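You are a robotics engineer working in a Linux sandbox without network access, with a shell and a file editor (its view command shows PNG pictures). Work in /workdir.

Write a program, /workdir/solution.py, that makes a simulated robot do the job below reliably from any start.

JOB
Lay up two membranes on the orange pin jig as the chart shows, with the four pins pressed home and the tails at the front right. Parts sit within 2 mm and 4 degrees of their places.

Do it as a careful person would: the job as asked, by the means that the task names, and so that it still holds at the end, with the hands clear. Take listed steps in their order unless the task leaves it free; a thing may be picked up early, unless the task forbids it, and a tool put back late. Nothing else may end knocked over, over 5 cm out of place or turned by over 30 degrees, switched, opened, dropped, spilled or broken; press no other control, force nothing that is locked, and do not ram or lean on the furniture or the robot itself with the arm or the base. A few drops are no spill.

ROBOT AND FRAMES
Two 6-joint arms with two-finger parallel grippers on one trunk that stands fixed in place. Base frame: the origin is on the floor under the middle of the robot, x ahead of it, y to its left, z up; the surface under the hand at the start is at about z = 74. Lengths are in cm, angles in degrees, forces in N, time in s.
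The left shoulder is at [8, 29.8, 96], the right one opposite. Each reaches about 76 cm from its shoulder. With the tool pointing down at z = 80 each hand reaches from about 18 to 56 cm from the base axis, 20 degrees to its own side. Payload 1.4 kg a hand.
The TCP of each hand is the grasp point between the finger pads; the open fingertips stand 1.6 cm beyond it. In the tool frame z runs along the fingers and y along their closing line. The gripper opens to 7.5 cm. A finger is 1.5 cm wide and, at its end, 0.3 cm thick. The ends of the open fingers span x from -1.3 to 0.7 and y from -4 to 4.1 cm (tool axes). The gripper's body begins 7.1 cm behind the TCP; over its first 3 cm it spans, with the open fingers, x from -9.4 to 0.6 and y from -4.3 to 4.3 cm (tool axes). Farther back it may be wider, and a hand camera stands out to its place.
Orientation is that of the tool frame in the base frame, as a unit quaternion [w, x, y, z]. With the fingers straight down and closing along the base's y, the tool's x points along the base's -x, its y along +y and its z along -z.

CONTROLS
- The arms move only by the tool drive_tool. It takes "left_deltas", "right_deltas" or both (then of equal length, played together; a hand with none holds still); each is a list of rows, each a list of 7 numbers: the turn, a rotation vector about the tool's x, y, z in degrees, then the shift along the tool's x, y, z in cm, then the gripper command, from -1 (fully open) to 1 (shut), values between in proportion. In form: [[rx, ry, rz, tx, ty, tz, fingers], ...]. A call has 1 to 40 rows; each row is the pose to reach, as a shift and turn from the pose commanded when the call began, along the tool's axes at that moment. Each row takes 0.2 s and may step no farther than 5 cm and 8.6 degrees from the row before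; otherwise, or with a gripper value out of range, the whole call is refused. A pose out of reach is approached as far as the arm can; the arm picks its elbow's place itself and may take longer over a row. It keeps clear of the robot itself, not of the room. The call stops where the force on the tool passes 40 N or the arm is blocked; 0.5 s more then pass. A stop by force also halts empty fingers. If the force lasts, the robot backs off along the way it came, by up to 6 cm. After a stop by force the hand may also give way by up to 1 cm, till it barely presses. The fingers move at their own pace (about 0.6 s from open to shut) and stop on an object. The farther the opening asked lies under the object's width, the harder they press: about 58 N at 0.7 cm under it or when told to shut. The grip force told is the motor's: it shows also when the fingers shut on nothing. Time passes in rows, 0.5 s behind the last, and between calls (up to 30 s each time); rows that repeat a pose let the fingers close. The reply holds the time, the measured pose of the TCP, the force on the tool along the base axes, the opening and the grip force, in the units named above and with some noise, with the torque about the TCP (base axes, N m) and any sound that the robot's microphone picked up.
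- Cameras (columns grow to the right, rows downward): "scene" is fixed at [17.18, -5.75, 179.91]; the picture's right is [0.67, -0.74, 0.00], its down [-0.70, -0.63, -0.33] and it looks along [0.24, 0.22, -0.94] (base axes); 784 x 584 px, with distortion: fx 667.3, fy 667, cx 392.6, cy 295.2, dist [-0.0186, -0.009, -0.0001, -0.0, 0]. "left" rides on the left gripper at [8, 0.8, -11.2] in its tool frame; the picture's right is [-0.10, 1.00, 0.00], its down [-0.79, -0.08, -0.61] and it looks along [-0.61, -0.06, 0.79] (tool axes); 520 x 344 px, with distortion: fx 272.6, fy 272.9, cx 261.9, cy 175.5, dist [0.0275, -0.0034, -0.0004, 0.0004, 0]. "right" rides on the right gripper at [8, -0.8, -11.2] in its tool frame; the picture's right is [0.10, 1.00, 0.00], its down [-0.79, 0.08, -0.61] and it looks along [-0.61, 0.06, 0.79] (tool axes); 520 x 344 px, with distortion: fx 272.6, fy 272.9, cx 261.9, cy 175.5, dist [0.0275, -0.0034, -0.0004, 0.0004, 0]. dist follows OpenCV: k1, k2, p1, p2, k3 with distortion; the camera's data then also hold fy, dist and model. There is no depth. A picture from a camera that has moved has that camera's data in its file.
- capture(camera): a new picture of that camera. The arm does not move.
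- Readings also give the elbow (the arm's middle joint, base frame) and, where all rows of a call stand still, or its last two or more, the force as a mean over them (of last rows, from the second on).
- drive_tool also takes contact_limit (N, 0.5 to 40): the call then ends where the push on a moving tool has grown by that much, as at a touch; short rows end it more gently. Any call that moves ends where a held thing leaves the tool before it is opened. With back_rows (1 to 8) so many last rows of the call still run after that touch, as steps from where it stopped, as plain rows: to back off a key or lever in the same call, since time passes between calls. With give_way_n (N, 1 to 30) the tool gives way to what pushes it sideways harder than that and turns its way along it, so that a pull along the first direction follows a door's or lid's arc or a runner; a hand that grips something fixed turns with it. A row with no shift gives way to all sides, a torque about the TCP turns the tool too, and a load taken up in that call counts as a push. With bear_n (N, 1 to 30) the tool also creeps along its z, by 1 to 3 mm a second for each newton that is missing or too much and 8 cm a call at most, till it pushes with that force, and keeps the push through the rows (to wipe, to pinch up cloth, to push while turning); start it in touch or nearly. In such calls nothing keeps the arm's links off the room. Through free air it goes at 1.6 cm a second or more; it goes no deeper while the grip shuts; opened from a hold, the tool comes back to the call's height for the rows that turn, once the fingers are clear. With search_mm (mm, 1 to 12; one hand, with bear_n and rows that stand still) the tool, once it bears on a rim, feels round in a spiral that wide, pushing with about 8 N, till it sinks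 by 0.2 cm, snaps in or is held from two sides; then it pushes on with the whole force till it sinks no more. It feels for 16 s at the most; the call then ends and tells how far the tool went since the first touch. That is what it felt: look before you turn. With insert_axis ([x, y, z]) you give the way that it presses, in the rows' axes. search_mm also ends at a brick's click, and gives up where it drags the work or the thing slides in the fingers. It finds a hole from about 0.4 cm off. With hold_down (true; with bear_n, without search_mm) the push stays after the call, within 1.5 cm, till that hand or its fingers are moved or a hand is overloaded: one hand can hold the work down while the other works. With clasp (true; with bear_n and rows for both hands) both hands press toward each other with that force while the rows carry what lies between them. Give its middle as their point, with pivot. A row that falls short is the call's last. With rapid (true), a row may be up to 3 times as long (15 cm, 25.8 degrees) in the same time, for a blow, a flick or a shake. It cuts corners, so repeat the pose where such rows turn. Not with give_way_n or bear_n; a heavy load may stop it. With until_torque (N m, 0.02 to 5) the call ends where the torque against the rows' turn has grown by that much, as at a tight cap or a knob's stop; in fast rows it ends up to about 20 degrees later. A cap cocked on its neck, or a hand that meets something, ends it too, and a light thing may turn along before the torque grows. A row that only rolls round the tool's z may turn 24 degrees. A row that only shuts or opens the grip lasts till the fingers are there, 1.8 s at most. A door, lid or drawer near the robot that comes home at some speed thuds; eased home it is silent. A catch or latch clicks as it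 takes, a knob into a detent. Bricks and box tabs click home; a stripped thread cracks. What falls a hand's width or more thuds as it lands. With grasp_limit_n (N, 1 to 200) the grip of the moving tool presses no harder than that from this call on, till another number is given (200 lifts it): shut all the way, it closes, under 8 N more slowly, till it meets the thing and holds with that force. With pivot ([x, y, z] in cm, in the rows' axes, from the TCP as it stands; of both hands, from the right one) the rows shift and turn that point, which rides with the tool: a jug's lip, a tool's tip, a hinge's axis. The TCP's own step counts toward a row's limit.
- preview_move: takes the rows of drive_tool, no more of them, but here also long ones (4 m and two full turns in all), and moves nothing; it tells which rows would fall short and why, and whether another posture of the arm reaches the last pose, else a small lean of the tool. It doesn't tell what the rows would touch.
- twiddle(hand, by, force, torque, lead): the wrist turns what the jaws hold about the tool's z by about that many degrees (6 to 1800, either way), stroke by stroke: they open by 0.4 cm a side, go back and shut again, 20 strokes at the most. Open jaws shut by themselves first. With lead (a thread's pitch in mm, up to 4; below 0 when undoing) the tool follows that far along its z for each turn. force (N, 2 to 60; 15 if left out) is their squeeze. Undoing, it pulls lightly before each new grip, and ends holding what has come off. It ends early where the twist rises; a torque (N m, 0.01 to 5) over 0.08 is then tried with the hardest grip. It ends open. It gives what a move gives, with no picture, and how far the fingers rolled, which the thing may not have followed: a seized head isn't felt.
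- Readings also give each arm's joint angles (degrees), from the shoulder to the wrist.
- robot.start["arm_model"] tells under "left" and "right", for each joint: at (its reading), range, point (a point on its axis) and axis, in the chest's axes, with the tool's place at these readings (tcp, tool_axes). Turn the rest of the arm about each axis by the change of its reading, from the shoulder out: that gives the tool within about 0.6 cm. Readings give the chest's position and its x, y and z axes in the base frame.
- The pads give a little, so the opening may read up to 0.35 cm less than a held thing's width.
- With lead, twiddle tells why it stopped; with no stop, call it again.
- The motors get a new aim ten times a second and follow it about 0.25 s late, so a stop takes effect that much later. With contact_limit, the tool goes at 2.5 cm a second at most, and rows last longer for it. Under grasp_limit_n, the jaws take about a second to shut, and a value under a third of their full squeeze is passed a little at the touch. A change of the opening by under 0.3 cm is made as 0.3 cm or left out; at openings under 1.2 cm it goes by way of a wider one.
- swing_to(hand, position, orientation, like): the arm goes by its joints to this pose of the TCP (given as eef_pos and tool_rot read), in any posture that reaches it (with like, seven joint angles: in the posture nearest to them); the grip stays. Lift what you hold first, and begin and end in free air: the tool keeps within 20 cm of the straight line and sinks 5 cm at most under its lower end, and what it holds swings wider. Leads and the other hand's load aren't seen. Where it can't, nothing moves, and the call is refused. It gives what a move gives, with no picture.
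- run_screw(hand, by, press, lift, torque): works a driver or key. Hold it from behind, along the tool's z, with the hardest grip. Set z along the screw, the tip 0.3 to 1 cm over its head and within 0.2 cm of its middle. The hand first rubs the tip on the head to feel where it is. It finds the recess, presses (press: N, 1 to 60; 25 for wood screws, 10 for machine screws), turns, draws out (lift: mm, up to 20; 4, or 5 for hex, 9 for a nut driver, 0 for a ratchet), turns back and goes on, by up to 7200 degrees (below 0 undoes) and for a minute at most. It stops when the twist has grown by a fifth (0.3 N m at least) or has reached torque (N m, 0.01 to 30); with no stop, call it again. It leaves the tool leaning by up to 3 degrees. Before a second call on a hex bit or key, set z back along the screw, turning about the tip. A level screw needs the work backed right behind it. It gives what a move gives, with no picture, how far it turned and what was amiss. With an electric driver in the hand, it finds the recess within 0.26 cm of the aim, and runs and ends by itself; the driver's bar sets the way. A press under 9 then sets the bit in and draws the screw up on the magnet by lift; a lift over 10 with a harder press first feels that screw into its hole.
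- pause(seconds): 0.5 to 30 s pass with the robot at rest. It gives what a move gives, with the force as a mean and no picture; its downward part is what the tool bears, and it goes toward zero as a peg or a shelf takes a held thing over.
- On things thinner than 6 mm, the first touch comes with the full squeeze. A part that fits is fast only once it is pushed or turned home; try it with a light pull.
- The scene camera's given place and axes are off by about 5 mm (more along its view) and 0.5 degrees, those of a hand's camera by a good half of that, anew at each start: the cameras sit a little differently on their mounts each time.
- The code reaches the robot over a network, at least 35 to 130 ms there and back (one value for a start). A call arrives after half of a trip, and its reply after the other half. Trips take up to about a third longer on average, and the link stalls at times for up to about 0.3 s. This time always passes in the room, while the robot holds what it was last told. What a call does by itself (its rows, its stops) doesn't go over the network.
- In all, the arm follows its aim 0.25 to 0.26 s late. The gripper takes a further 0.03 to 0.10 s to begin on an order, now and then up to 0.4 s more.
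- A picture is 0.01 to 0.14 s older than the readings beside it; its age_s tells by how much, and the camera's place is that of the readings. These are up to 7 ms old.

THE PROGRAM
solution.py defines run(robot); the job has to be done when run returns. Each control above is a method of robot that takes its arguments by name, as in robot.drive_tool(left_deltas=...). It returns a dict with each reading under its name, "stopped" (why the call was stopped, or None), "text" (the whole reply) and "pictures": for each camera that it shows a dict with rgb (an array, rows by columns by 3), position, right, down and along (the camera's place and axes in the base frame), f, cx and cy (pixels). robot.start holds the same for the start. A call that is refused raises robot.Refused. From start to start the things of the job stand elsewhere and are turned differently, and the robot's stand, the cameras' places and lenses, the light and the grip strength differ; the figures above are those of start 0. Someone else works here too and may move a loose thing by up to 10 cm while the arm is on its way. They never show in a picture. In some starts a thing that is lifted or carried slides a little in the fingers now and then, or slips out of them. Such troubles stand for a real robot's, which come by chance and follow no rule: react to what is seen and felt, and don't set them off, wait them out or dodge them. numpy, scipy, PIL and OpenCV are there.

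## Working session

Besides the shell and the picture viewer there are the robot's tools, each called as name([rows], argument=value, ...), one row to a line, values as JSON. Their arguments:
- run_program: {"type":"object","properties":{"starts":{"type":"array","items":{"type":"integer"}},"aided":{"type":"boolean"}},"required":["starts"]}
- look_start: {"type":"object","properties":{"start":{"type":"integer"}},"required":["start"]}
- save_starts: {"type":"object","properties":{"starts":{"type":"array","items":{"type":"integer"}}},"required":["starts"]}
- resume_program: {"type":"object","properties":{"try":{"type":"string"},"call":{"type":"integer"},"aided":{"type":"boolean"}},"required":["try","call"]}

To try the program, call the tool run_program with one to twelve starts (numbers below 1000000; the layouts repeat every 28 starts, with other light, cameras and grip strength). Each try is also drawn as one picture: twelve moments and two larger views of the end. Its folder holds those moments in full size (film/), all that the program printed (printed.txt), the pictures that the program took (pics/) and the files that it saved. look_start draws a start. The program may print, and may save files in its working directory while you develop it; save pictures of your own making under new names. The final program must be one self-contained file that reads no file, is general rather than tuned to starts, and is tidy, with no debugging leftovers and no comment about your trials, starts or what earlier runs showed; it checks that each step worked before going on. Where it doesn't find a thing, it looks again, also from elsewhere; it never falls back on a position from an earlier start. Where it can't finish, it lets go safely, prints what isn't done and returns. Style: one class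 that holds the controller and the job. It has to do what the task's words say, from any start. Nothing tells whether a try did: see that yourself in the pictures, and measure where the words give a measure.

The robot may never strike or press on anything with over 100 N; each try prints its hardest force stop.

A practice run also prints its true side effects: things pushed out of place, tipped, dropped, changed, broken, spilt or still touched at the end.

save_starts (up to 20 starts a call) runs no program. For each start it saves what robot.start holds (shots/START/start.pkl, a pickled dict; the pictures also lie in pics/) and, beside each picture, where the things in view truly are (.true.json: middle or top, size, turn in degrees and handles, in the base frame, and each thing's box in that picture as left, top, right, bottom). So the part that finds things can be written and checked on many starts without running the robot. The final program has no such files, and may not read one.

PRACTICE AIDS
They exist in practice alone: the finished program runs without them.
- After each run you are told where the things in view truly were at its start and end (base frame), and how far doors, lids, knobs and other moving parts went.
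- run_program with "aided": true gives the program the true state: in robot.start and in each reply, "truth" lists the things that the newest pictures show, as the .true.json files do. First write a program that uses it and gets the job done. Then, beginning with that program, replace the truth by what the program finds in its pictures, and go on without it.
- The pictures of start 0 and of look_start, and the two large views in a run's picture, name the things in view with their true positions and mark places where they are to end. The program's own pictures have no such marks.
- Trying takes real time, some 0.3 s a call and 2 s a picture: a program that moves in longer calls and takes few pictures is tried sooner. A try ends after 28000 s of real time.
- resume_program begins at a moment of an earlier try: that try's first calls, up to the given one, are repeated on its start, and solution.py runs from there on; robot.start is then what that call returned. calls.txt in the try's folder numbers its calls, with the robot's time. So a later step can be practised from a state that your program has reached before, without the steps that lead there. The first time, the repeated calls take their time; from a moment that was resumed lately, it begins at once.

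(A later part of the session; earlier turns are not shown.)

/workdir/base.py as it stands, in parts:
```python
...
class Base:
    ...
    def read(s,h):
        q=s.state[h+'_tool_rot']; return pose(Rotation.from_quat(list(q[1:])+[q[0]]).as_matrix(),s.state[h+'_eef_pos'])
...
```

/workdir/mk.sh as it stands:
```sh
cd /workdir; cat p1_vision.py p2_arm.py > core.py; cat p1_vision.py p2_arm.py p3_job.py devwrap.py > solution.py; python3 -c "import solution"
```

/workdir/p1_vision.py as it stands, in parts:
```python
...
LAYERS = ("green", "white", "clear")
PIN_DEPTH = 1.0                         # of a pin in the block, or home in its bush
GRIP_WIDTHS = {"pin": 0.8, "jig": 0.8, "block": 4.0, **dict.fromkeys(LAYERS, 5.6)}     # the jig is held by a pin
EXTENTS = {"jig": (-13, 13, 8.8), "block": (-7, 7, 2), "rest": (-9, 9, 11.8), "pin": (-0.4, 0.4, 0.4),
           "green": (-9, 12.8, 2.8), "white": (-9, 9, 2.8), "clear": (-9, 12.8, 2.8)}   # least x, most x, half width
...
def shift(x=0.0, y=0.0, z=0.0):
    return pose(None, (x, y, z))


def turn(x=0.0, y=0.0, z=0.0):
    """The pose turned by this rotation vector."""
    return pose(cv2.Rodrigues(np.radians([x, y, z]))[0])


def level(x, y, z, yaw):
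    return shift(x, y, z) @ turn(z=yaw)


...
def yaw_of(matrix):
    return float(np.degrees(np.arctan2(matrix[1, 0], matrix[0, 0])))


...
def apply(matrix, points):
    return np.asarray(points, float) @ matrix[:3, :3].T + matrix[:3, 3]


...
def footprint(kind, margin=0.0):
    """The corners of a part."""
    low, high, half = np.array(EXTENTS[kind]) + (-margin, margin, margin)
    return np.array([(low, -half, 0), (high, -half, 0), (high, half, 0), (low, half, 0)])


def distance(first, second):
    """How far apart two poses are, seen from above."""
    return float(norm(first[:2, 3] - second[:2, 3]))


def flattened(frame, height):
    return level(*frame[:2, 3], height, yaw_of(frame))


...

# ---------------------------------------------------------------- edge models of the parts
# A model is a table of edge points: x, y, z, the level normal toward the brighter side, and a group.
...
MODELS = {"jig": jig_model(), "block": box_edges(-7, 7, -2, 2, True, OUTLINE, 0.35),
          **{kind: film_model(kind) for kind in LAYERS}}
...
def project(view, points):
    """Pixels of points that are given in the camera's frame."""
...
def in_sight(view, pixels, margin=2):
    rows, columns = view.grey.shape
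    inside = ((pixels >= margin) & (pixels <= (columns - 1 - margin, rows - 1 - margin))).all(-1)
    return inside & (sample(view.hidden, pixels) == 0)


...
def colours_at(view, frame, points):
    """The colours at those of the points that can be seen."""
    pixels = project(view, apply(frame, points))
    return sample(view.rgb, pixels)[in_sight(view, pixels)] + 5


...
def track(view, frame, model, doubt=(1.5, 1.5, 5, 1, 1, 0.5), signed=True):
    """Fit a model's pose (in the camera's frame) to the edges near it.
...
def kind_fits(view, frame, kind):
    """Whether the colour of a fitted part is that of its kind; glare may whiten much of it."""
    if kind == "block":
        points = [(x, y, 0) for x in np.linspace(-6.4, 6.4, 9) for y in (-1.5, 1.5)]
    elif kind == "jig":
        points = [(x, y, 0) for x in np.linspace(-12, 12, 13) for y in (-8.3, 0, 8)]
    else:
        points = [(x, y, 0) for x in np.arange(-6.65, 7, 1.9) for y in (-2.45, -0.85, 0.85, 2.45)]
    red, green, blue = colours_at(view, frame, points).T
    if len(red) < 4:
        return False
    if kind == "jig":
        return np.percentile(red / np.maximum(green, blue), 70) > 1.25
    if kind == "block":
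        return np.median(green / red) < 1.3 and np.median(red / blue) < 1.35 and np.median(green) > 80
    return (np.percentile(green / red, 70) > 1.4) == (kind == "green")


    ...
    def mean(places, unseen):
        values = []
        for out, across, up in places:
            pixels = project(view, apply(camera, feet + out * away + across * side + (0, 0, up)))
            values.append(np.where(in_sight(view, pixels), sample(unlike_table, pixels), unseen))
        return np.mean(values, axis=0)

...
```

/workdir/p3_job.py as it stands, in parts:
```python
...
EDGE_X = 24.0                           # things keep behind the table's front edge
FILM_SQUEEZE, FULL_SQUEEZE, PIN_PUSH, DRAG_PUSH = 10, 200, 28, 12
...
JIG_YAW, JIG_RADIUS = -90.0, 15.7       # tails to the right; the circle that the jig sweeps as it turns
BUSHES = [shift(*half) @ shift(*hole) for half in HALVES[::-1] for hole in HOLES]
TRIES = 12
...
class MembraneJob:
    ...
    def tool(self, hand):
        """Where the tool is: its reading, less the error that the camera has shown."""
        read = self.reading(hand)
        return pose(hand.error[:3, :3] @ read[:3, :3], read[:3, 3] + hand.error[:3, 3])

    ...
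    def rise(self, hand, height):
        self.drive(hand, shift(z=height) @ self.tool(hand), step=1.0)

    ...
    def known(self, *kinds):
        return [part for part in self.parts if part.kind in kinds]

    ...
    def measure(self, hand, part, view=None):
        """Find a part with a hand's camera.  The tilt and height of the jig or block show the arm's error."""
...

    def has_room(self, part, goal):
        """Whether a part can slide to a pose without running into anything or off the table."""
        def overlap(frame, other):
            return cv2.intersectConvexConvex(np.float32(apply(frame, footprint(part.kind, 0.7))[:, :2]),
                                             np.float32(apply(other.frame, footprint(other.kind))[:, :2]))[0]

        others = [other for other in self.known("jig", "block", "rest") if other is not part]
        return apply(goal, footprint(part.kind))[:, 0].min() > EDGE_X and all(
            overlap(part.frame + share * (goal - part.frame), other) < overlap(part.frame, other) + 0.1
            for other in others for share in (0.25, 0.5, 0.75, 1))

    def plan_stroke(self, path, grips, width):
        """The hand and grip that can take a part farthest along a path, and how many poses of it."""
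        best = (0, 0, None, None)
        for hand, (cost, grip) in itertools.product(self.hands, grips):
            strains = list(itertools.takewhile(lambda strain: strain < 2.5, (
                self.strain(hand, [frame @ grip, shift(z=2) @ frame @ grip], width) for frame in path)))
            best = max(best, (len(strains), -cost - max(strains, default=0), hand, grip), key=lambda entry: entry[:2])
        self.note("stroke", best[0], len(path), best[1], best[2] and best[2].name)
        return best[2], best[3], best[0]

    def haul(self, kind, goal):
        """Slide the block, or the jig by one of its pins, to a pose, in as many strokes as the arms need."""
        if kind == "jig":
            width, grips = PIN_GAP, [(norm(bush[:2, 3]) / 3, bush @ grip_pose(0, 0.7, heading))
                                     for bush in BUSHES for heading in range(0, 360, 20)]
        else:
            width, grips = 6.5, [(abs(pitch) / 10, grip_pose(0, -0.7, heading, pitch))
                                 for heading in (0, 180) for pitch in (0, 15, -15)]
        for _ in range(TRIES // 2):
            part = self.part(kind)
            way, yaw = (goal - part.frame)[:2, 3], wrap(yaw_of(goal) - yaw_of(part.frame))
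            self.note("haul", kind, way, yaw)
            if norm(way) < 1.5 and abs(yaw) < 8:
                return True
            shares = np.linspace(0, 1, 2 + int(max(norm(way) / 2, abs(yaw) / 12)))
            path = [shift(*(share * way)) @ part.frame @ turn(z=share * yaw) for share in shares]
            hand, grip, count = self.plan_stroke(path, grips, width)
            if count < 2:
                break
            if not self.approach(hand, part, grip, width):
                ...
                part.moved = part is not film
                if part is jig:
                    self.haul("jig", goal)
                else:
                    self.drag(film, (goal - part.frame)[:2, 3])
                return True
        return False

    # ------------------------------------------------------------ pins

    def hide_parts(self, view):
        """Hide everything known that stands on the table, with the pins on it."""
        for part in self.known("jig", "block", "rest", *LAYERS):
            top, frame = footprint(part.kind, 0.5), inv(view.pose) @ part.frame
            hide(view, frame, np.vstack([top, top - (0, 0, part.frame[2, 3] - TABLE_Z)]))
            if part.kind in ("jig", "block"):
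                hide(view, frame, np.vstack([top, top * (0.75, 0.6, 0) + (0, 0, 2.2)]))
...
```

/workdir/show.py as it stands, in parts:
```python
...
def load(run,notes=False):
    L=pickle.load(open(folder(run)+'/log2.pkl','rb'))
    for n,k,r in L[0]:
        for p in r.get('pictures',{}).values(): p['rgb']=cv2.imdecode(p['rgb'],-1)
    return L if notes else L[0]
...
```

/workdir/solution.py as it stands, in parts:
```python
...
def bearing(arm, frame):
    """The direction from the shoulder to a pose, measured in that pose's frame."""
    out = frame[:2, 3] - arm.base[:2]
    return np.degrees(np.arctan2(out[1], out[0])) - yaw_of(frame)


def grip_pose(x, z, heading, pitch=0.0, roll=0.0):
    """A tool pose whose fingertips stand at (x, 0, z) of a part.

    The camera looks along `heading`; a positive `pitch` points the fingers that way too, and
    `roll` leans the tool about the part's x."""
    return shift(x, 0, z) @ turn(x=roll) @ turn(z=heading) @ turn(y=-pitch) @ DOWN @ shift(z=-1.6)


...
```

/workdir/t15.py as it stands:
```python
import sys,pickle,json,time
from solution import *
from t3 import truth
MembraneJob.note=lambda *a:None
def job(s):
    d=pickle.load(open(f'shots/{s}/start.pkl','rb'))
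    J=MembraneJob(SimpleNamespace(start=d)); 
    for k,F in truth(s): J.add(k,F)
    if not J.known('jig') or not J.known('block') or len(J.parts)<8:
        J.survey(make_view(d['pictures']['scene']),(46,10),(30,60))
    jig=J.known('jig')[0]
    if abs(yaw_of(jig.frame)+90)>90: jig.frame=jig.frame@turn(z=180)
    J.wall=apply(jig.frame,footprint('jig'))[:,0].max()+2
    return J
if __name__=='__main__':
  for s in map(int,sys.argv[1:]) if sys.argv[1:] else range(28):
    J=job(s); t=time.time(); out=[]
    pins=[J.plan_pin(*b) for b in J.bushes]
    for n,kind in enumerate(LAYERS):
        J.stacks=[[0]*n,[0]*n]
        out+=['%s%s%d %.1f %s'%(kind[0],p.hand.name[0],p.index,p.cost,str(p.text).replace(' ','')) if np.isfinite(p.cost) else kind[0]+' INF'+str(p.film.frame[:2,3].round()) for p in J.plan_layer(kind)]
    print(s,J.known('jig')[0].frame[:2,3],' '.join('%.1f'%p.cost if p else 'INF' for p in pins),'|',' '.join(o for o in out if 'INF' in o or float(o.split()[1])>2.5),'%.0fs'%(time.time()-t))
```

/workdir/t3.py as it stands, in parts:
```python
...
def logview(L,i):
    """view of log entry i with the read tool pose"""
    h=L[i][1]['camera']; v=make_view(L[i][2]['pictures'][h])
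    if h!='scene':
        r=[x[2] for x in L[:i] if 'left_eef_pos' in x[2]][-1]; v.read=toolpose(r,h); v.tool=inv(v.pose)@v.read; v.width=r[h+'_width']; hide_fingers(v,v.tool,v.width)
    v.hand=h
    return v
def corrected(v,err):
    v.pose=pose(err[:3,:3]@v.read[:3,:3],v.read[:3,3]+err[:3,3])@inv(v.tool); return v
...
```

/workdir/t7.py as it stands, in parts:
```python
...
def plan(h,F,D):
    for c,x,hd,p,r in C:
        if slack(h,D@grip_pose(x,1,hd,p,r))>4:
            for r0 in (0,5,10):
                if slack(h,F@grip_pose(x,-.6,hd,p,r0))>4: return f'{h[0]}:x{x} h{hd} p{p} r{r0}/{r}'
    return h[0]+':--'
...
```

```bash
cd /workdir && python3 - <<'E'
s=open('p3_job.py').read()
a=s.index("    def has_room(");b=s.index("    # ------------------------------------------------------------ pins")
s=s[:a]+'''    def has_room(self, part, goal):
        """Whether a part can slide to a pose without running into anything or off the table."""
        def overlap(frame, other):
            return cv2.intersectConvexConvex(np.float32(apply(frame, footprint(part.kind, 0.7))[:, :2]),
                                             np.float32(apply(other.frame, footprint(other.kind))[:, :2]))[0]

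        before, after = (apply(frame, footprint(part.kind))[:, 0] for frame in (part.frame, goal))
        others = [other for other in self.known("jig", "block", "rest") if other is not part]
        return after.min() > min(EDGE_X, before.min()) and after.max() < max(self.wall - 0.5, before.max()) and all(
            overlap(part.frame + share * (goal - part.frame), other) < overlap(part.frame, other) + 0.1
            for other in others for share in (0.25, 0.5, 0.75, 1))

    def drag(self, part, spots, way):
        """Bear on one of these spots of a part with the shut fingertips and move them along `way`.

        False if no hand can reach so far."""
        choices = []
        for hand, spot, aside, pitch in itertools.product(self.hands, spots, range(-90, 91, 30), (0, 15, 30)):
            heading = bearing(hand.arm, part.frame @ spot) + aside
            grip = spot @ grip_pose(0, 0, 90 * round(heading / 90) if part.rest else heading, pitch)
            goals = [shift(*(share * way), height) @ part.frame @ grip for share in (0, 1) for height in (0, 3)]
            strain = max(self.strain(hand, goals[:2], 0), self.strain(hand, goals[2:], 0))
            choices.append((strain + pitch / 15 + abs(aside) / 60 + hand.parked, hand, grip))
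        cost, hand, grip = min(choices, key=lambda choice: choice[0])
        if cost > 6:
            return False
        self.note("stroke", part.kind, hand.name, grip[:3, 3], way, "%.1f" % cost)
        if self.approach(hand, part, grip, 0):
            start = part.frame
            self.press(hand, DRAG_PUSH, wait=5)
            self.press(hand, DRAG_PUSH, shift(*way) @ self.tool(hand))
            self.rise(hand, 4)
            self.measure(hand, part)
            move = flattened(part.frame, 0) @ inv(flattened(start, 0))
            self.note("pull", (part.frame - start)[:3, 3], "%.1f" % yaw_of(move), *((slid(part.kind, start, spots[0], way) - start)[:2, 3], yaw_of(inv(start) @ slid(part.kind, start, spots[0], way))))
            for other in self.parts if part.rest else ():
                if other is part.rest or (other.rest is part.rest and other is not part):
                    other.frame = move @ other.frame
        return True

    def haul(self, kind, goal):
        """Drag the jig or the block to a pose, each time with the stroke that brings it nearest."""
        def cost(frame):
            gap = distance(frame, goal)
            return max(0, abs(yaw_of(inv(frame) @ goal)) - 4) + gap + 0.2 * gap ** 2

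        spots = [shift(*corner) for corner in footprint(kind, -1.3)] + [np.eye(4)]
        ways = [length * turn(z=angle)[:2, 0] for length in (2, 4, 7, 10) for angle in range(0, 360, 15)]
        for _ in range(4 * TRIES):
            part = self.part(kind)
            self.note("haul", kind, (goal - part.frame)[:2, 3], "%.0f" % yaw_of(inv(part.frame) @ goal))
            strokes = [(slid(kind, part.frame, spot, way), spot, way) for spot in spots for way in ways]
            strokes = [stroke for stroke in strokes if cost(stroke[0]) < cost(part.frame) - 1.5]
            if not any(self.has_room(part, frame) and self.drag(part, [spot], way)
                       for frame, spot, way in sorted(strokes, key=lambda stroke: cost(stroke[0]))):
                return

    def turn_jig(self):
        """Turn the jig round in front of the chart till its tails' end lies to the right; the block makes way."""
        jig_home, block = self.part("jig").frame, self.part("block")
        block_home, middle = block.frame, shift(min(0.0, self.wall - JIG_RADIUS - jig_home[0, 3] - 2)) @ jig_home
        places = [shift(x, y) @ block_home for x in range(-12, 1) for y in range(-30, 31, 2)]
        places = [place for place in places if self.has_room(block, place)
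                  and norm(apply(inv(middle) @ place, MODELS["block"][:, :3]), axis=1).min() > JIG_RADIUS + 3]
        self.haul("block", min(places, key=lambda place: distance(place, block_home), default=block_home))
        self.haul("jig", level(*middle[:3, 3], JIG_YAW))
        self.haul("jig", shift(*(jig_home - self.part("jig").frame)[:2, 3]) @ self.part("jig").frame)
        self.haul("block", block_home)

    def ease(self, plan):
        """Slide a film that is hard to bring, or else the jig, a little toward the nearer arm; False if neither helps."""
        film, jig = plan.film, self.part("jig")
        shoulder = min((shift(*hand.arm.base) for hand in self.hands), key=lambda base: distance(base, film.frame))
        spots = [shift(x) for x in (0, -6, 6)]
        if film.rest:
            spots = [shift(0, (inv(film.frame) @ film.rest.frame)[1, 3] + y, -1.3) for y in (-4.5, 4.5)]
        for part, limit in ((film.rest or film, 5), (jig, 9)):
            if plan.cost < limit or part.moved or (part is not jig and distance(film.frame, shoulder) < 50):
                continue
            goals = [shift(*(NUDGE * turn(z=angle)[:2, 0])) @ part.frame for angle in range(0, 360, 15)]
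            goal = min((goal for goal in goals if self.has_room(part, goal)), default=part.frame,
                       key=lambda goal: distance(goal, shoulder))
            way = (goal - part.frame)[:2, 3]
            if distance(goal, shoulder) < distance(part.frame, shoulder) - 1:
                self.note("ease", part.kind, way, plan.cost)
                before = part.frame
                if self.drag(jig, [np.eye(4)], way) if part is jig else self.drag(film, spots, way):
                    part.moved = part is not film and distance(before, part.frame) > 1
                    return True
        return False

'''+s[b:]
s=s.replace('''BUSHES = [''','''NUDGE = 4.3                             # how far the jig or a rest is pulled to bring it within reach
BUSHES = [''')
open('p3_job.py','w').write(s)
s=open('p1_vision.py').read()
s=s.replace('''GRIP_WIDTHS = {"pin": 0.8, "jig": 0.8, "block": 4.0, **dict.fromkeys(LAYERS, 5.6)}     # the jig is held by a pin''','''GRIP_WIDTHS = {"pin": 0.8, **dict.fromkeys(LAYERS, 5.6)}''')
s=s.replace('''# ---------------------------------------------------------------- edge models''','''def slid(kind, frame, spot, way):
    """Where a flat part comes to lie when a spot of it is dragged along `way`."""
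    spread, step = EXTENTS[kind][1] ** 2 + EXTENTS[kind][2] ** 2, np.asarray(way) / 4
    for _ in range(4):
        sideways = frame[:2, :2] @ (-spot[1, 3], spot[0, 3])
        spin = sideways @ step / (spread + sideways @ sideways)
        frame = shift(*(step - spin * sideways)) @ frame @ turn(z=np.degrees(spin))
    return frame


# ---------------------------------------------------------------- edge models''')
open('p1_vision.py','w').write(s)
E
sh mk.sh; cat > t19.py <<'E'
from t15 import *
import solution as S
rng=np.random.default_rng(0)
def sim(s,c,slip):
    J=job(s); J.known('jig')[0].frame=J.known('jig')[0].frame@turn(z=180)
    for green in J.known("green"):
        films=[min(J.known(k),key=lambda f:distance(f.frame,green.frame)) for k in LAYERS]
        J.add("rest",level(*np.mean([f.frame[:3,3] for f in films],0),yaw_of(green.frame)))
    st=SimpleNamespace(n=0,hands='',part=None,maxx=0,minx=99)
    def approach(hand,part,grip,w):
        st.part,st.spot=part,shift(*(grip@shift(z=1.6))[:3,3]); st.n+=1; st.hands+=hand.name[0] if part.kind=='jig' else hand.name[0].upper()
        for h in J.hands: h.parked=h is not hand
        return True
    def press(hand,f,goal=None,**k):
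        if goal is not None:
            way=(goal-J.tool(hand))[:2,3]*(1-slip*rng.random()); e=EXTENTS[st.part.kind]; EXTENTS['x']=(0,e[1]*c,e[2]*c)
            st.part.frame=slid('x',st.part.frame,st.spot,way)@level(*rng.normal(0,.3,2),0,rng.normal(0,1.5))
            x=apply(st.part.frame,footprint(st.part.kind))[:,0]; st.maxx=max(st.maxx,x.max()-J.wall); st.minx=min(st.minx,x.min())
    J.approach,J.press,J.rise,J.measure=approach,press,lambda *a:0,lambda *a:True
    h=[J.part(k).frame for k in('jig','block')]; t=time.time(); J.turn_jig()
    print(s,c,slip,st.n,st.hands,'jig',(J.part('jig').frame-h[0])[:2,3],'%.0f'%yaw_of(J.part('jig').frame),'block',(J.part('block').frame-h[1])[:2,3],'%.0f'%yaw_of(inv(h[1])@J.part('block').frame),'wall %.1f minx %.1f %.0fs'%(st.maxx,st.minx,time.time()-t),flush=True)
for s in (25,2):
    for c,slip in ((1,0),(.6,0),(.7,.4),(1.2,.3)): sim(s,c,slip)
E
python3 t19.py
cat > t20.py <<'E'
from t3 import *
from show import load
import glob,collections
R=collections.defaultdict(list)
pts=[(x,y,0) for x in np.arange(-6.65,7,1.9) for y in(-2.45,-.85,.85,2.45)]
def add(key,v,F):
    c=colours_at(v,F,pts)
    if len(c)>8: r,g,b=c.T; R[key].append((np.percentile(g/r,70),np.percentile(g/b,70),np.percentile(g*g/r/b,70)))
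for f in glob.glob('runs/02[0-4]_start*/log2.pkl'):
    run=f[6:8]+'_'+f.split('start')[1].split('/')[0]; L,N=load(run,True)
    for n in N:
        if n[1]!='measure' or L[n[0]][0]!='capture': continue
        v=logview(L,n[0]); k=int(v.hand=='right')
        if n[2][k][1] or len(n)<6 or n[5][k] is None: continue
        v.tool=n[5][k]; corrected(v,n[2][k][0]); jig=[F for kk,F in n[3] if kk=='jig']
        for st in n[4] if jig else ():
            if st and isinstance(st[-1],np.ndarray):
                t=track(v,inv(v.pose)@jig[0]@st[-1],MODELS[LAYERS[len(st)-1]],(3,3,2,.5,.5,.5),False)
                if t and t.fit>.6: add('jig '+LAYERS[len(st)-1],v,t.frame)
        for kk,F in n[3]:
            if kk in LAYERS and in_sight(v,project(v,apply(inv(v.pose)@F,pts))).mean()>.5:
                t=track(v,inv(v.pose)@F,MODELS[kk],(3,3,3,1,1,1))
                if t and t.fit>.75: add('rest '+kk,v,t.frame)
for k in sorted(R): print(k,len(R[k]),*np.percentile(R[k],[0,2,50,98,100],axis=0).T)
E
python3 t20.py
```

```text
25 1 0 19 LLLllllllllllllLLLL jig [-0.38 -0.12] -93 block [0.53 0.28] -5 wall 0.0 minx 24.0 3s
25 0.6 0 18 LLLLlllllllllllLLL jig [ 0.03 -0.3 ] -90 block [-0.66 -0.87] 1 wall 0.0 minx 24.4 2s
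25 0.7 0.4 24 LLLLLlllllllllllllLLLLLL jig [-0.63 -0.3 ] -81 block [-0.17  0.35] 2 wall 0.0 minx 24.8 2s
25 1.2 0.3 29 LLLLLllllllllllllllrlllllLLLL jig [0.08 0.2 ] -94 block [ 0.11 -0.52] -2 wall 0.0 minx 23.7 4s
2 1 0 16 LLlrlrlrlrlllllL jig [-0.17 -0.4 ] -94 block [ 1.21 -0.32] 2 wall 0.0 minx 24.5 4s
2 0.6 0 12 LllllrrlrllL jig [-1.2   0.46] -89 block [-1.11  0.06] -2 wall 0.0 minx 24.7 2s
2 0.7 0.4 15 LlllrllrrlllrrR jig [-0.21  0.63] -90 block [ 0.41 -0.8 ] 3 wall 0.0 minx 25.9 3s
2 1.2 0.3 23 LlrlrlrrrlrrlrlrlrlrllL jig [-1.05  0.3 ] -98 block [ 0.55 -1.26] -0 wall 0.2 minx 25.8 4s
jig clear 4 [0.99 0.99 1.   1.02 1.02] [1.03 1.03 1.04 1.07 1.07] [1.04 1.04 1.04 1.06 1.06]
jig green 16 [0.98 0.98 1.23 1.36 1.36] [1.02 1.03 1.45 1.6  1.61] [1.03 1.03 1.81 2.16 2.17]
jig white 12 [0.98 0.98 0.99 1.03 1.03] [0.99 0.99 1.05 1.11 1.11] [1.   1.01 1.05 1.09 1.09]
rest clear 71 [1.   1.01 1.04 1.1  1.11] [0.93 0.93 0.98 1.03 1.03] [0.97 0.98 1.03 1.06 1.07]
rest green 62 [1.24 1.26 2.58 3.14 3.21] [1.47 1.47 1.54 1.63 1.65] [1.89 1.91 3.96 4.87 5.27]
rest white 119 [0.96 0.96 1.01 1.03 1.03] [0.98 1.   1.03 1.1  1.1 ] [0.99 1.   1.04 1.1  1.11]
```

```bash
cd /workdir && sed -i 's|return (np.percentile(green / red, 70) > 1.4) == (kind == "green")|return (np.percentile(green ** 2 / (red * blue), 70) > 1.45) == (kind == "green")|' p1_vision.py && sh mk.sh
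```

```text
(no output)
```

run_program(starts=[25,2,21], aided=true)

```text
start 25: the program ran to its end; ended at 1857 s after 1431 calls; force stops 0; side effects: none; picture: runs/025_start25/film.png
truly, at the start (base frame, cm): pin jig middle [47.1, 5.0, 74.6], turned 92.0 degrees; clear keypad film middle [34.7, 33.6, 76.0], turned -89.0 degrees; green keypad film middle [43.7, 33.7, 76.0], turned -89.0 degrees; white spacer film middle [52.7, 35.7, 76.0], turned -89.0 degrees; white spacer film middle [35.6, -22.4, 76.0], turned -82.0 degrees; clear keypad film middle [44.8, -23.0, 76.0], turned -82.0 degrees; green keypad film middle [53.7, -21.7, 76.0], turned -82.0 degrees; register pin middle [34.0, 9.5, 75.5], turned -38.0 degrees; register pin middle [33.2, 0.4, 75.7], turned -86.0 degrees; register pin middle [33.4, -3.0, 75.7], turned -86.0 degrees; register pin middle [33.7, -6.4, 75.7], turned -86.0 degrees; pin block middle [33.3, -1.3, 74.6], turned -86.0 degrees; film rest middle [44.6, -21.1, 75.0], turned -82.0 degrees; film rest middle [43.7, 35.6, 75.0], turned -89.0 degrees
truly, at the end (base frame, cm): pin jig middle [43.3, 6.8, 74.6], turned -111.0 degrees; clear keypad film middle [47.0, 4.7, 75.4], turned -111.0 degrees; green keypad film middle [47.0, 4.7, 75.2], turned -111.0 degrees; white spacer film middle [47.6, 6.5, 75.3], turned -111.0 degrees; white spacer film middle [39.8, 9.5, 75.3], turned -111.0 degrees; clear keypad film middle [39.1, 7.6, 75.4], turned -111.0 degrees; green keypad film middle [39.0, 7.7, 75.2], turned -111.0 degrees; register pin middle [38.1, 1.6, 75.7], turned 132.0 degrees; register pin middle [46.0, -1.4, 75.7], turned 47.0 degrees; register pin middle [43.8, 16.4, 75.7],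 turned 86.0 degrees; register pin middle [51.6, 13.4, 75.7], turned 95.0 degrees; film rest middle [43.7, 35.6, 75.0], turned -89.0 degrees; film rest middle [44.6, -21.1, 75.0], turned -82.0 degrees

start 2: the program ran to its end; ended at 4937 s after 1795 calls; force stops 0; side effects: lu block tipped; picture: runs/025_start2/film.png
truly, at the start (base frame, cm): pin jig middle [52.9, 2.2, 74.6], turned 103.0 degrees; clear keypad film middle [37.5, 29.6, 76.0], turned -83.0 degrees; green keypad film middle [46.4, 30.6, 76.0], turned -83.0 degrees; white spacer film middle [55.2, 33.6, 76.0], turned -83.0 degrees; white spacer film middle [33.4, -27.0, 76.0], turned -83.0 degrees; clear keypad film middle [42.6, -27.8, 76.0], turned -83.0 degrees; green keypad film middle [51.5, -26.7, 76.0], turned -83.0 degrees; register pin middle [32.2, 10.4, 75.7], turned -82.0 degrees; register pin middle [32.7, 7.1, 75.7], turned -82.0 degrees; register pin middle [33.2, 3.7, 75.7], turned -82.0 degrees; register pin middle [36.8, -9.1, 75.5], turned -173.0 degrees; pin block middle [32.9, 5.4, 74.6], turned -82.0 degrees; film rest middle [42.3, -25.9, 75.0], turned -83.0 degrees; film rest middle [46.2, 32.5, 75.0], turned -83.0 degrees
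truly, at the end (base frame, cm): pin jig middle [52.6, 5.7, 74.6], turned 96.0 degrees; clear keypad film middle [37.5, 29.6, 76.0], turned -83.0 degrees; green keypad film middle [46.4, 30.6, 76.0], turned -83.0 degrees; white spacer film middle [59.5, 34.2, 74.3], turned -83.0 degrees; white spacer film middle [33.4, -27.0, 76.0], turned -83.0 degrees; clear keypad film middle [42.6, -27.8, 76.0], turned -83.0 degrees; green keypad film middle [48.3, 6.0, 75.2], turned 96.0 degrees; register pin middle [56.4, -3.1, 75.7], turned -79.0 degrees; register pin middle [46.4, 11.8, 75.7], turned -122.0 degrees; register pin middle [47.9, -3.9, 75.7], turned -68.0 degrees; register pin middle [54.8, 12.6, 75.7], turned -153.0 degrees; door lever middle [8.9, 72.2, 102.1], turned to -0.0 degrees (shut 0.0, open 40.0); film rest middle [46.2, 32.5, 75.0], turned -83.0 degrees; film rest middle [42.3, -25.9, 75.0], turned -83.0 degrees
truly, parts that move: door lever turns from 0 (shut) to 40 (open) degrees: -0 at the start, -0 to -0 on the way, -0 at the end
Not finished: a green film could not be laid

start 21: the program ran to its end; ended at 518 s after 361 calls; force stops 0; side effects: none; picture: runs/025_start21/film.png
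truly, at the start (base frame, cm): pin jig middle [53.5, 19.0, 74.6], turned -90.0 degrees; clear keypad film middle [43.9, 47.8, 76.0], turned -73.0 degrees; green keypad film middle [52.6, 50.4, 76.0], turned -73.0 degrees; white spacer film middle [60.7, 54.8, 76.0], turned -73.0 degrees; white spacer film middle [48.7, -11.5, 76.0], turned -94.0 degrees; clear keypad film middle [57.5, -14.1, 76.0], turned -94.0 degrees; green keypad film middle [66.5, -14.8, 76.0], turned -94.0 degrees; register pin middle [38.1, 15.4, 75.7], turned -86.0 degrees; register pin middle [38.3, 12.0, 75.7], turned -86.0 degrees; register pin middle [38.5, 8.6, 75.7], turned -86.0 degrees; register pin middle [38.8, 5.2, 75.7], turned -86.0 degrees; pin block middle [38.4, 10.3, 74.6], turned -86.0 degrees; film rest middle [52.0, 52.2, 75.0], turned -73.0 degrees
truly, at the end (base frame, cm): pin jig middle [52.2, 15.9, 74.6], turned -90.0 degrees; clear keypad film middle [41.3, 46.7, 76.0], turned -76.0 degrees; green keypad film middle [56.5, 15.3, 75.2], turned -90.0 degrees; white spacer film middle [58.8, 53.9, 76.0], turned -73.0 degrees; white spacer film middle [56.4, 17.1, 75.3], turned -90.0 degrees; clear keypad film middle [55.4, -14.5, 76.0], turned -93.0 degrees; green keypad film middle [48.1, 15.2, 75.2], turned -90.0 degrees; register pin middle [57.7, 25.0, 75.7], turned -94.0 degrees; register pin middle [57.8, 9.2, 75.7], turned -103.0 degrees; register pin middle [49.3, 25.0, 75.7], turned -82.0 degrees; register pin middle [49.4, 9.2, 75.7], turned -100.0 degrees; film rest middle [50.2, 51.4, 75.0], turned -73.0 degrees; pin block middle [38.4, 10.7, 74.6], turned -86.0 degrees
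Not finished: a white film could not be laid
```

```bash
cd /workdir && grep -E " (haul|stroke|pull|approached) " runs/025_start25/out.txt | cut -c1-130 | sed 's/  */ /g' | awk 'NR<=44'; echo ...; grep -E " (haul) " runs/025_start25/out.txt | cut -c1-60 | sed 's/  */ /g' | awk 'NR%6==0' | paste - - -
```

```text
16 approached 2 -0.08 0.11 [-0.01 -1.07 0.06] False [0.0, -0.3, 2.2]
50 approached 2 0.02 0.05 [-0.2 0.04 -0.06] False [-1.4, 0.9, 2.9]
60 approached 2 0.01 0.07 [0.06 0.25 0.06] False [-0.3, 0.0, 2.4]
86 approached 2 0.06 0.06 [-0.1 0.06 0.23] False [-0.6, 0.6, 2.1]
154 approached 2 -0.01 0.05 [-0.31 -0.17 -0.28] False [-0.7, -0.2, 2.5]
164 approached 2 0.16 0.04 [0.18 0.09 0.32] False [0.3, -0.1, 1.7]
174 approached 2 0.08 0.05 [ 0.24 -0.22 -0.06] False [0.5, 0.1, 2.2]
188 approached 4 -0.18 0.10 [-0.2 0.31 -0.18] False [1.4, -2.5, -0.4]
202 approached 2 -0.05 0.15 [0.12 0.13 0.17] False [-0.8, 0.4, 2.4]
223 haul block [-6. 28.] 0
223 stroke block left [-5.7 -0.7 1.6] [-2.59 9.66] 0.0
230 approached 2 0.08 0.13 [-0.47 0.14 -0.24] False [-3.0, 2.7, 0.8]
234 pull [-2.42 8.56 0. ] 0.3 [-2.4 9.7] 1.9048590816822797
234 haul block [-3.5 19.59] -0
234 stroke block left [5.7 0.7 1.6] [-2.59 9.66] 0.0
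241 approached 2 0.08 0.04 [-0.17 -0.25 -0.22] False [-0.5, 1.0, 3.9]
245 pull [-2.24 8.39 0. ] -0.1 [-2.3 9.71] -2.9405776956567777
245 haul block [-1.3 11.19] -0
245 stroke block left [-0. -0. 1.6] [ 0. 10.] 0.0
252 approached 2 0.08 0.13 [-0.06 -0.03 -0.33] False [-0.7, 0.4, 1.7]
256 pull [-0.81 9.05 0. ] -0.2 [ 0. 10.] 1.9037226624331562e-16
256 haul block [-0.39 2.15] -0
256 stroke block left [5.7 0.7 1.6] [-0.52 1.93] 0.0
263 approached 2 0.05 0.07 [-0.22 -0.02 -0.17] False [0.2, -1.3, 4.5]
267 pull [-0.28 0.66 0. ] -0.5 [-0.47 1.94] -0.48594287513625883
267 haul block [-0.13 1.26] 0
267 haul jig [-6.17 0. ] 178
267 stroke jig left [11.82 -7.1 1.55] [-9.66 2.59] 1.0
274 approached 2 0.18 0.11 [-0.09 0.06 0.03] False [1.7, -0.1, 5.8]
278 pull [-2.79 0.3 0. ] 11.1 [-5.72 0.85] 17.829392960474767
278 haul jig [-3.47 -0.36] 167
278 stroke jig left [11.7 -7.5 1.6] [-7. 0.] 0.4
285 approached 2 0.09 0.03 [-0.09 0.05 0.28] False [5.6, -0.6, 5.1]
289 pull [-2.24 -0.6 0. ] 8.2 [-4.14 -0.76] 12.234413989415028
289 haul jig [-1.16 0.31] 159
289 stroke jig left [11.7 -7.5 1.6] [-3.86 1.04] 0.0
296 approached 2 0.09 0.08 [0.03 0.19 0.07] False [6.0, -1.7, 5.6]
300 pull [-0.17 -0.05 0. ] 0.4 [-2.14 0.78] 7.191949960476421
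300 haul jig [-1.11 0.2 ] 158
300 stroke jig left [11.7 -7.5 1.6] [-3.86 1.04] 0.0
307 approached 2 0.09 0.08 [-0.05 -0.21 -0.06] False [5.4, -1.9, 5.2]
311 pull [-0.37 0.05 0. ] 1.5 [-2.14 0.79] 7.187641984409086
311 haul jig [-0.73 0.16] 157
311 stroke jig left [11.7 -7.5 1.6] [-4. 0.] 0.0
...
267 haul jig [-6.17 0. ] 178	333 haul jig [-0.18 0.16] 154	389 haul jig [-2.74 -4.05] 121
459 haul jig [-0.08 -1.3 ] 52	535 haul jig [-0.69 -0.52] 45	605 haul jig [-0.61 -1.6 ] 33
637 haul jig [ 2.05 -0.8 ] 23	661 haul jig [ 2.08 -0.74] 23	685 haul jig [ 8.22 -0.78] 0
754 haul jig [ 4.15 -2.17] -2	820 haul jig [ 4.13 -2.17] -2	886 haul jig [ 4.07 -2.12] -3
952 haul jig [ 4.05 -2.1 ] -3	1018 haul jig [ 3.95 -2.09] -3	1084 haul jig [ 3.89 -2.07] -3
1154 haul jig [ 3.77 -2.04] -3	1228 haul block [ 5.87 -26.74] 0	
```

```bash
cd /workdir && sed -n '/film plan/,$p' runs/025_start21/out.txt | grep -v -E " (load|holes|survey) |laid\?" | grep -v "measure .* jig" | sed 's/  */ /g' | cut -c1-210 | tail -48
```

```text
214 approached 3 0.30 0.12 [ 0.1 -0.23 -0.08] True [-4.1, 0.9, 11.5]
218 pull [-0.23 -0.46 0. ] -0.0 [-3.04 -3.04] -3.0081660216844554e-17
218 ease jig [-3.04 -3.04] 14.157573733913154
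218 stroke jig left [-0.1 -0.4 1.55] [-3.04 -3.04] 1.0
227 approached 3 0.31 0.15 [ 0.33 -0.65 0.09] True [5.4, -1.1, 6.7]
231 pull [-0.15 -0.46 0. ] -0.1 [-3.04 -3.04] -1.0465072384225509e-17
231 ease jig [-2.15 -3.72] 13.76609594564503
231 stroke jig left [-0.1 -0.4 1.55] [-2.15 -3.72] 1.0
240 approached 3 0.30 0.03 [0.34 0.21 0.2 ] True [-7.5, 0.9, 7.8]
244 pull [-0.07 -0.46 0. ] -0.1 [-2.15 -3.72] 1.0475239474408031e-17
244 ease jig [-2.15 -3.72] 13.363310226202579
244 stroke jig left [-0.11 -0.4 1.55] [-2.15 -3.72] 1.0
253 approached 3 0.30 0.19 [ 0.07 -0.04 0.09] True [3.1, -0.2, 12.1]
257 pull [-0.07 -0.52 0. ] 0.0 [-2.15 -3.72] 1.4074121868070762e-19
257 ease jig [-2.15 -3.72] 12.732967349497752
257 stroke jig left [-0.11 -0.4 1.55] [-2.15 -3.72] 1.0
266 approached 3 0.30 0.18 [0.41 0.09 0.17] True [-6.4, 1.1, 9.7]
270 pull [-0.14 -0.59 0. ] -0.2 [-2.15 -3.72] 2.6741826809653327e-18
270 ease jig [-2.15 -3.72] 12.435477350180301
270 stroke jig left [-0.11 -0.4 1.55] [-2.15 -3.72] 1.0
279 approached 3 0.30 0.11 [0.19 0.04 0.22] True [-0.1, -0.6, 10.8]
283 pull [-0.25 -1.2 0. ] -0.2 [-2.15 -3.72] -7.747831472306767e-19
283 film plan green right 0 (5, 180, 28, 10) False 12.2
288 measure right green fit 1.00 n 227 [1. 0.99 1. 0. ] tilt 5.8 d [0. 0. 0.] moved [0.44 2.48 2.3 ] 0.3 at [ 66.85 -13.93 78.35] -93
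288 film plan green right 0 (5, 180, 28, 10) False 15.1
291 measure right green fit 1.00 n 212 [1. 0.99 1. 0. ] tilt 3.5 d [0. 0. 0.] moved [ 0.67 -1.89 -1.88] -0.0 at [ 65.11 -14.57 76.33] -93
293 measure right green fit 0.97 n 233 [1. 0.96 0.94 0. ] tilt 3.4 d [0. 0. 0.] moved [-0.25 0.19 0.08] -0.2 at [ 65.31 -14.33 76.41] -93
295 measure right green fit 0.87 n 209 [0.94 0.85 0.81 0. ] tilt 3.0 d [0. 0. 0.] moved [-0.34 -0.2 -0.08] 0.0 at [ 65.14 -13.98 76.31] -93
297 measure right green fit 0.87 n 207 [0.98 0.79 0.88 0. ] tilt 2.7 d [0. 0. 0.] moved [-0.22 -0.09 0.01] 0.3 at [ 65.06 -13.76 76.31] -93
299 measure right green fit 0.87 n 207 [0.95 0.83 0.81 0. ] tilt 2.7 d [0. 0. 0.] moved [-0.2 0.18 0.06] 0.1 at [ 65.25 -13.57 76.37] -93
299 approached 4 0.17 0.30 [ 0.75 0.32 -0.19] False [-8.4, -2.2, 4.6]
319 laid green fit 0.92 [ 0.21 -0.16 -0.16] 
319 film plan white left 1 (-5, 0, 28, 5) False 7.0
322 measure left white fit 0.98 n 226 [1. 0.98 0.91 0. ] tilt 0.4 d [0. 0. 0.] moved [ 0.6 -1.6 0.37] 0.1 at [ 44.54 -12.31 76.42] -93
324 measure left white fit 1.00 n 231 [1. 1. 1. 0.] tilt 1.1 d [0. 0. 0.] moved [ 0.11 -0.1 -0.02] 0.2 at [ 44.44 -12.41 76.4 ] -93
326 measure left white fit 0.98 n 224 [1. 1. 0.88 0. ] tilt 1.1 d [0. 0. 0.] moved [-0.01 -0.02 -0.02] -0.0 at [ 44.42 -12.39 76.38] -93
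326 approached 2 0.02 0.10 [-0.21 -0.1 0.04] False [3.1, -0.9, 0.2]
347 laid white fit 0.90 [ 0.14 -0.16 -0.04] 
347 ease rest [-3.72 -2.15] inf
347 stroke white left [ -0. -13.64 0.3 ] [-3.72 -2.15] 1.0
350 measure left white fit 1.00 n 176 [1. 1. 1. 0.] tilt 0.2 d [0. 0. 0.] moved [ 0.38 -0.44 -0.38] -0.4 at [59.89 55. 75.67] -74
352 measure left white fit 1.00 n 108 [1. 1. 1. 0.] tilt 1.0 d [0. 0. 0.] moved [-0.05 -0.04 0.1 ] 0.3 at [59.84 55.04 75.77] -73
354 measure left white fit 0.99 n 67 [1. 0.97 1. 0. ] tilt 1.4 d [0. 0. 0.] moved [-0.1 -0.07 0.03] 0.1 at [59.74 55.12 75.8 ] -73
354 approached 2 -0.16 0.08 [-0.37 -0.29 0.23] False [-5.1, -1.9, 1.5]
358 measure left white fit 0.98 n 48 [1. 0.95 1. 0. ] tilt 1.4 d [0. 0. 0.] moved [ 0.06 -2.15 0.08] 0.2 at [57.7 54.44 75.93] -73
358 pull [-2.04 -0.68 0.13] 0.2 [-3.91 -1.57] 2.57116240722971
Not finished: a white film could not be laid
cpu 167
```

```bash
cd /workdir && grep -E " (haul|stroke|pull|ease|slipped|film plan|measure failed|empty) " runs/025_start2/out.txt | cut -c1-100 | sed 's/  */ /g' | awk 'NR<=22'; echo ...;  grep -E " (ease|slipped|film plan|measure failed|empty|laid) " runs/025_start2/out.txt | cut -c1-100 | sed 's/  */ /g' | awk 'NR<=24'; grep -E "^(1[0-4]?[0-9]?[0-9]) (over|pressed|empty|pin|stray|slipped)" runs/025_start25/out.txt | cut -c1-70 | sed 's/  */ /g' | head -24 | paste - -
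```

```text
24 empty 0.0
162 haul block [-7. 0.] -0
162 stroke block left [-0. -0. 1.6] [-7. 0.] 0.0
173 measure failed left block (np.float64(0.4049586776859504), np.int64(49))
173 pull [0. 0. 0.] -0.0 [-7. 0.] -3.067622220162835e-16
173 haul block [-6.72 0.38] 1
173 stroke block left [-0. -0. 1.6] [-7. 0.] 0.0
176 measure failed left block (np.float64(0.4426229508196721), np.int64(54))
178 measure failed left block (np.float64(0.46825396825396826), np.int64(59))
180 measure failed left block (np.float64(0.3652173913043478), np.int64(42))
182 measure failed left block (np.float64(0.4473684210526316), np.int64(34))
198 haul block [-26.06 -29.66] -175
198 stroke block left [-5.7 0.7 1.6] [-8.66 -5. ] 0.3
200 haul block [-30.24 -28.04] -179
200 stroke block left [5.6 0.09 1.39] [ 2.59 -9.66] 2.0
206 measure failed left block (np.float64(0.47115384615384615), np.int64(49))
209 haul block [-44.04 -27.84] -178
209 haul jig [-4.75 0. ] 170
209 stroke jig left [11.94 7.84 1.55] [-8.66 -5. ] 1.0
211 measure failed left jig (np.float64(0.3670886075949367), np.int64(116))
213 measure failed left jig None
215 measure failed left jig (np.float64(0.3358208955223881), np.int64(45))
...
24 empty 0.0
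173 measure failed left block (np.float64(0.4049586776859504), np.int64(49))
176 measure failed left block (np.float64(0.4426229508196721), np.int64(54))
178 measure failed left block (np.float64(0.46825396825396826), np.int64(59))
180 measure failed left block (np.float64(0.3652173913043478), np.int64(42))
182 measure failed left block (np.float64(0.4473684210526316), np.int64(34))
206 measure failed left block (np.float64(0.47115384615384615), np.int64(49))
211 measure failed left jig (np.float64(0.3670886075949367), np.int64(116))
213 measure failed left jig None
215 measure failed left jig (np.float64(0.3358208955223881), np.int64(45))
217 measure failed left jig (np.float64(0.3389830508474576), np.int64(40))
241 measure failed left jig (np.float64(0.37540453074433655), np.int64(116))
243 measure failed left jig None
245 measure failed left jig (np.float64(0.45), np.int64(45))
247 measure failed left jig None
271 measure failed left jig (np.float64(0.37337662337662336), np.int64(115))
273 measure failed left jig None
275 measure failed left jig (np.float64(0.415929203539823), np.int64(47))
277 measure failed left jig None
301 measure failed left jig (np.float64(0.34494773519163763), np.int64(99))
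303 measure failed left jig None
305 measure failed left jig (np.float64(0.35294117647058826), np.int64(48))
307 measure failed left jig None
331 measure failed left jig (np.float64(0.3447204968944099), np.int64(111))
18 pin [0.28 0.01 3.1 ] [-0.19 -0. -0.98] 0.65	102 pressed True [-0.03 0.04 -1.01]
108 stray [25.4 21.65 74. ] 0.5848774	116 stray [37.8 21.45 74. ] 0.03460462
119 stray [25.6 7.05 74. ] 0.58571076	127 stray [45. -8.95 74. ] 0.013039104
130 stray [25.4 33.45 74. ] 0.59295815	138 stray [35.8 4.25 74. ] 0.15817544
141 stray [ 25.4 -12.15 74. ] 0.45018014	143 stray [ 43. -42.55 74. ] 0.033849437
146 stray [25.6 45.45 74. ] 0.43419108	148 stray [44.6 56.25 74. ] 0.08408292
148 pin plan 3 0 left 10 0 0.1	155 empty 0.0
157 pin plan 3 0 left 10 0 0.1	165 empty 0.0
167 pin plan 3 0 left 10 0 0.2	175 empty 0.0
177 pin plan 3 0 left 10 0 0.2	189 empty 0.0
194 stray [33.4 10.45 74. ] 0.6459284	196 pin plan 3 0 left 10 0 -0.5
```

View /workdir/runs/025_start2/film.png

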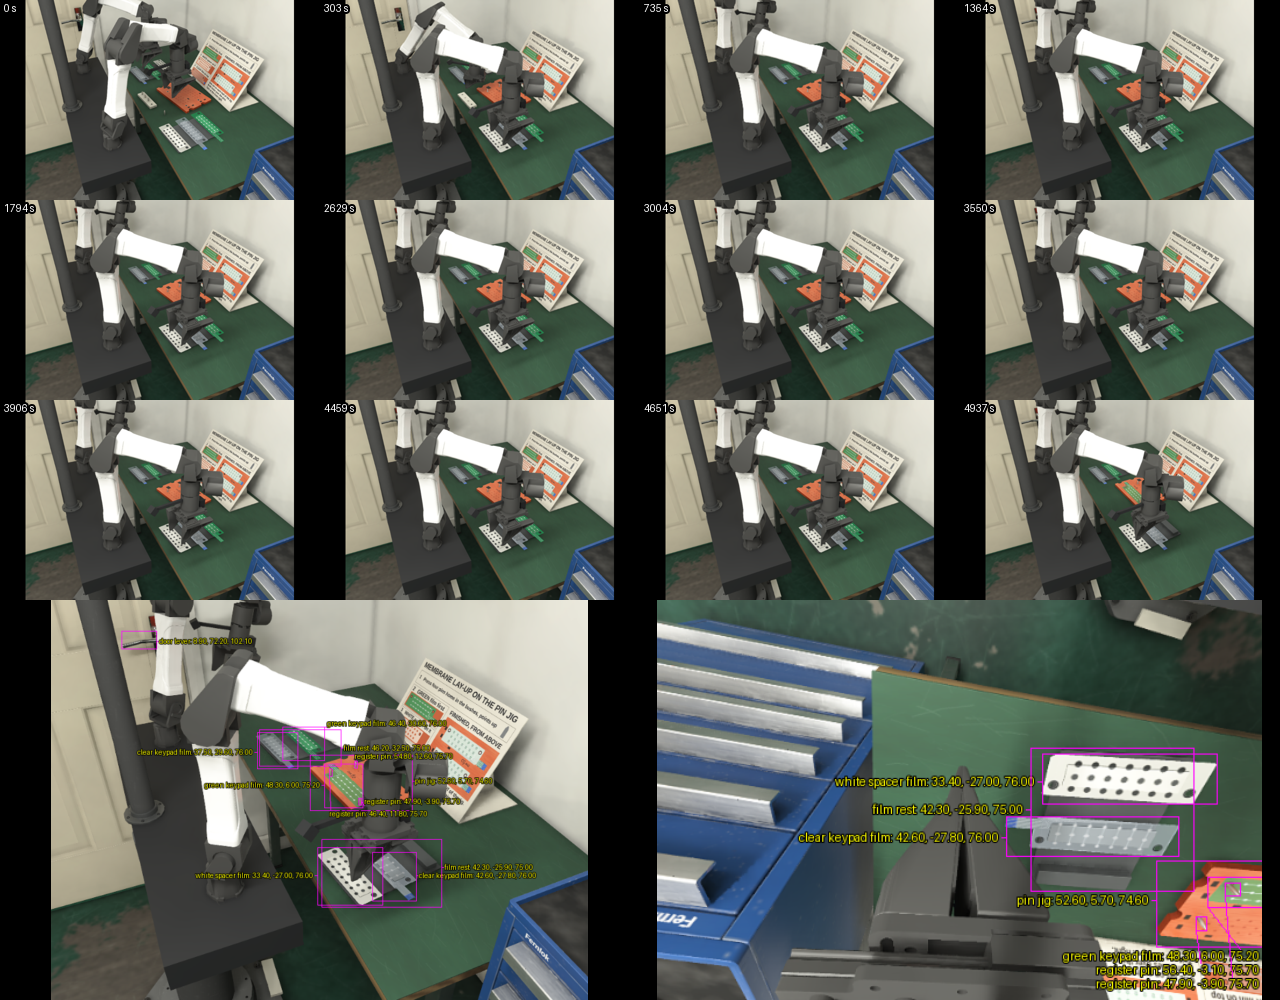

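```bash
cd /workdir && grep -E "^(18[3-9]|19[0-9]|20[0-9]) (measure|survey)" runs/025_start2/out.txt | sed 's/np.float64//g; s/  */ /g' | cut -c1-190; python3 show.py 25_2 4 0.6 173 178 198 200 25_25:108 110 119 130
```

```text
184 survey block ((0.58), (1.0), array([36.95, 69.62, 74.76]), 69.0291797124147)
186 survey block ((0.36), (1.0), array([30.21, 19.12, 74.39]), 84.36114165512554)
188 survey block ((0.56), (1.0), array([65.01, 4.17, 78. ]), 85.8418761962538)
191 survey block ((0.96), (0.41), array([ 31.87, -30.71, 75.48]), -88.23558152002285)
193 survey block ((0.74), (1.0), array([63.14, -7.2 , 79.23]), -85.27202040317991)
196 survey block ((0.42), (0.84), array([25.87, 56.33, 71.86]), 81.98733079822573)
198 survey block ((0.91), (0.55), array([52.83, 34.74, 77.1 ]), 88.4369219621687)
200 measure left block fit 0.78 n 87 [0.94 0. 0. 0. ] tilt 7.9 d [ 0. 0. -0.22] moved [-1.51 -4.23 0. ] 4.0 at [57.02 33.12 75.2 ] 92
202 measure left block fit 0.75 n 94 [0.92 0. 0. 0. ] tilt 2.8 d [-0. 0. 0.37] moved [ 0.08 -0.45 0. ] 1.0 at [57.46 33.22 75.2 ] 93
204 measure left block fit 0.76 n 93 [0.87 0. 0.32 0. ] tilt 4.3 d [0. 0. 0.8] moved [0.11 0.02 0. ] 1.6 at [57.43 33.33 75.2 ] 95
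206 measure failed left block ((0.47115384615384615), np.int64(49))
209 measure left block fit 0.76 n 97 [0.82 0. 0.5 0. ] tilt 10.9 d [ 0. 0. -1.43] moved [ -1.58 -13.3 0. ] -3.1 at [70.82 32.92 75.2 ] 92
```

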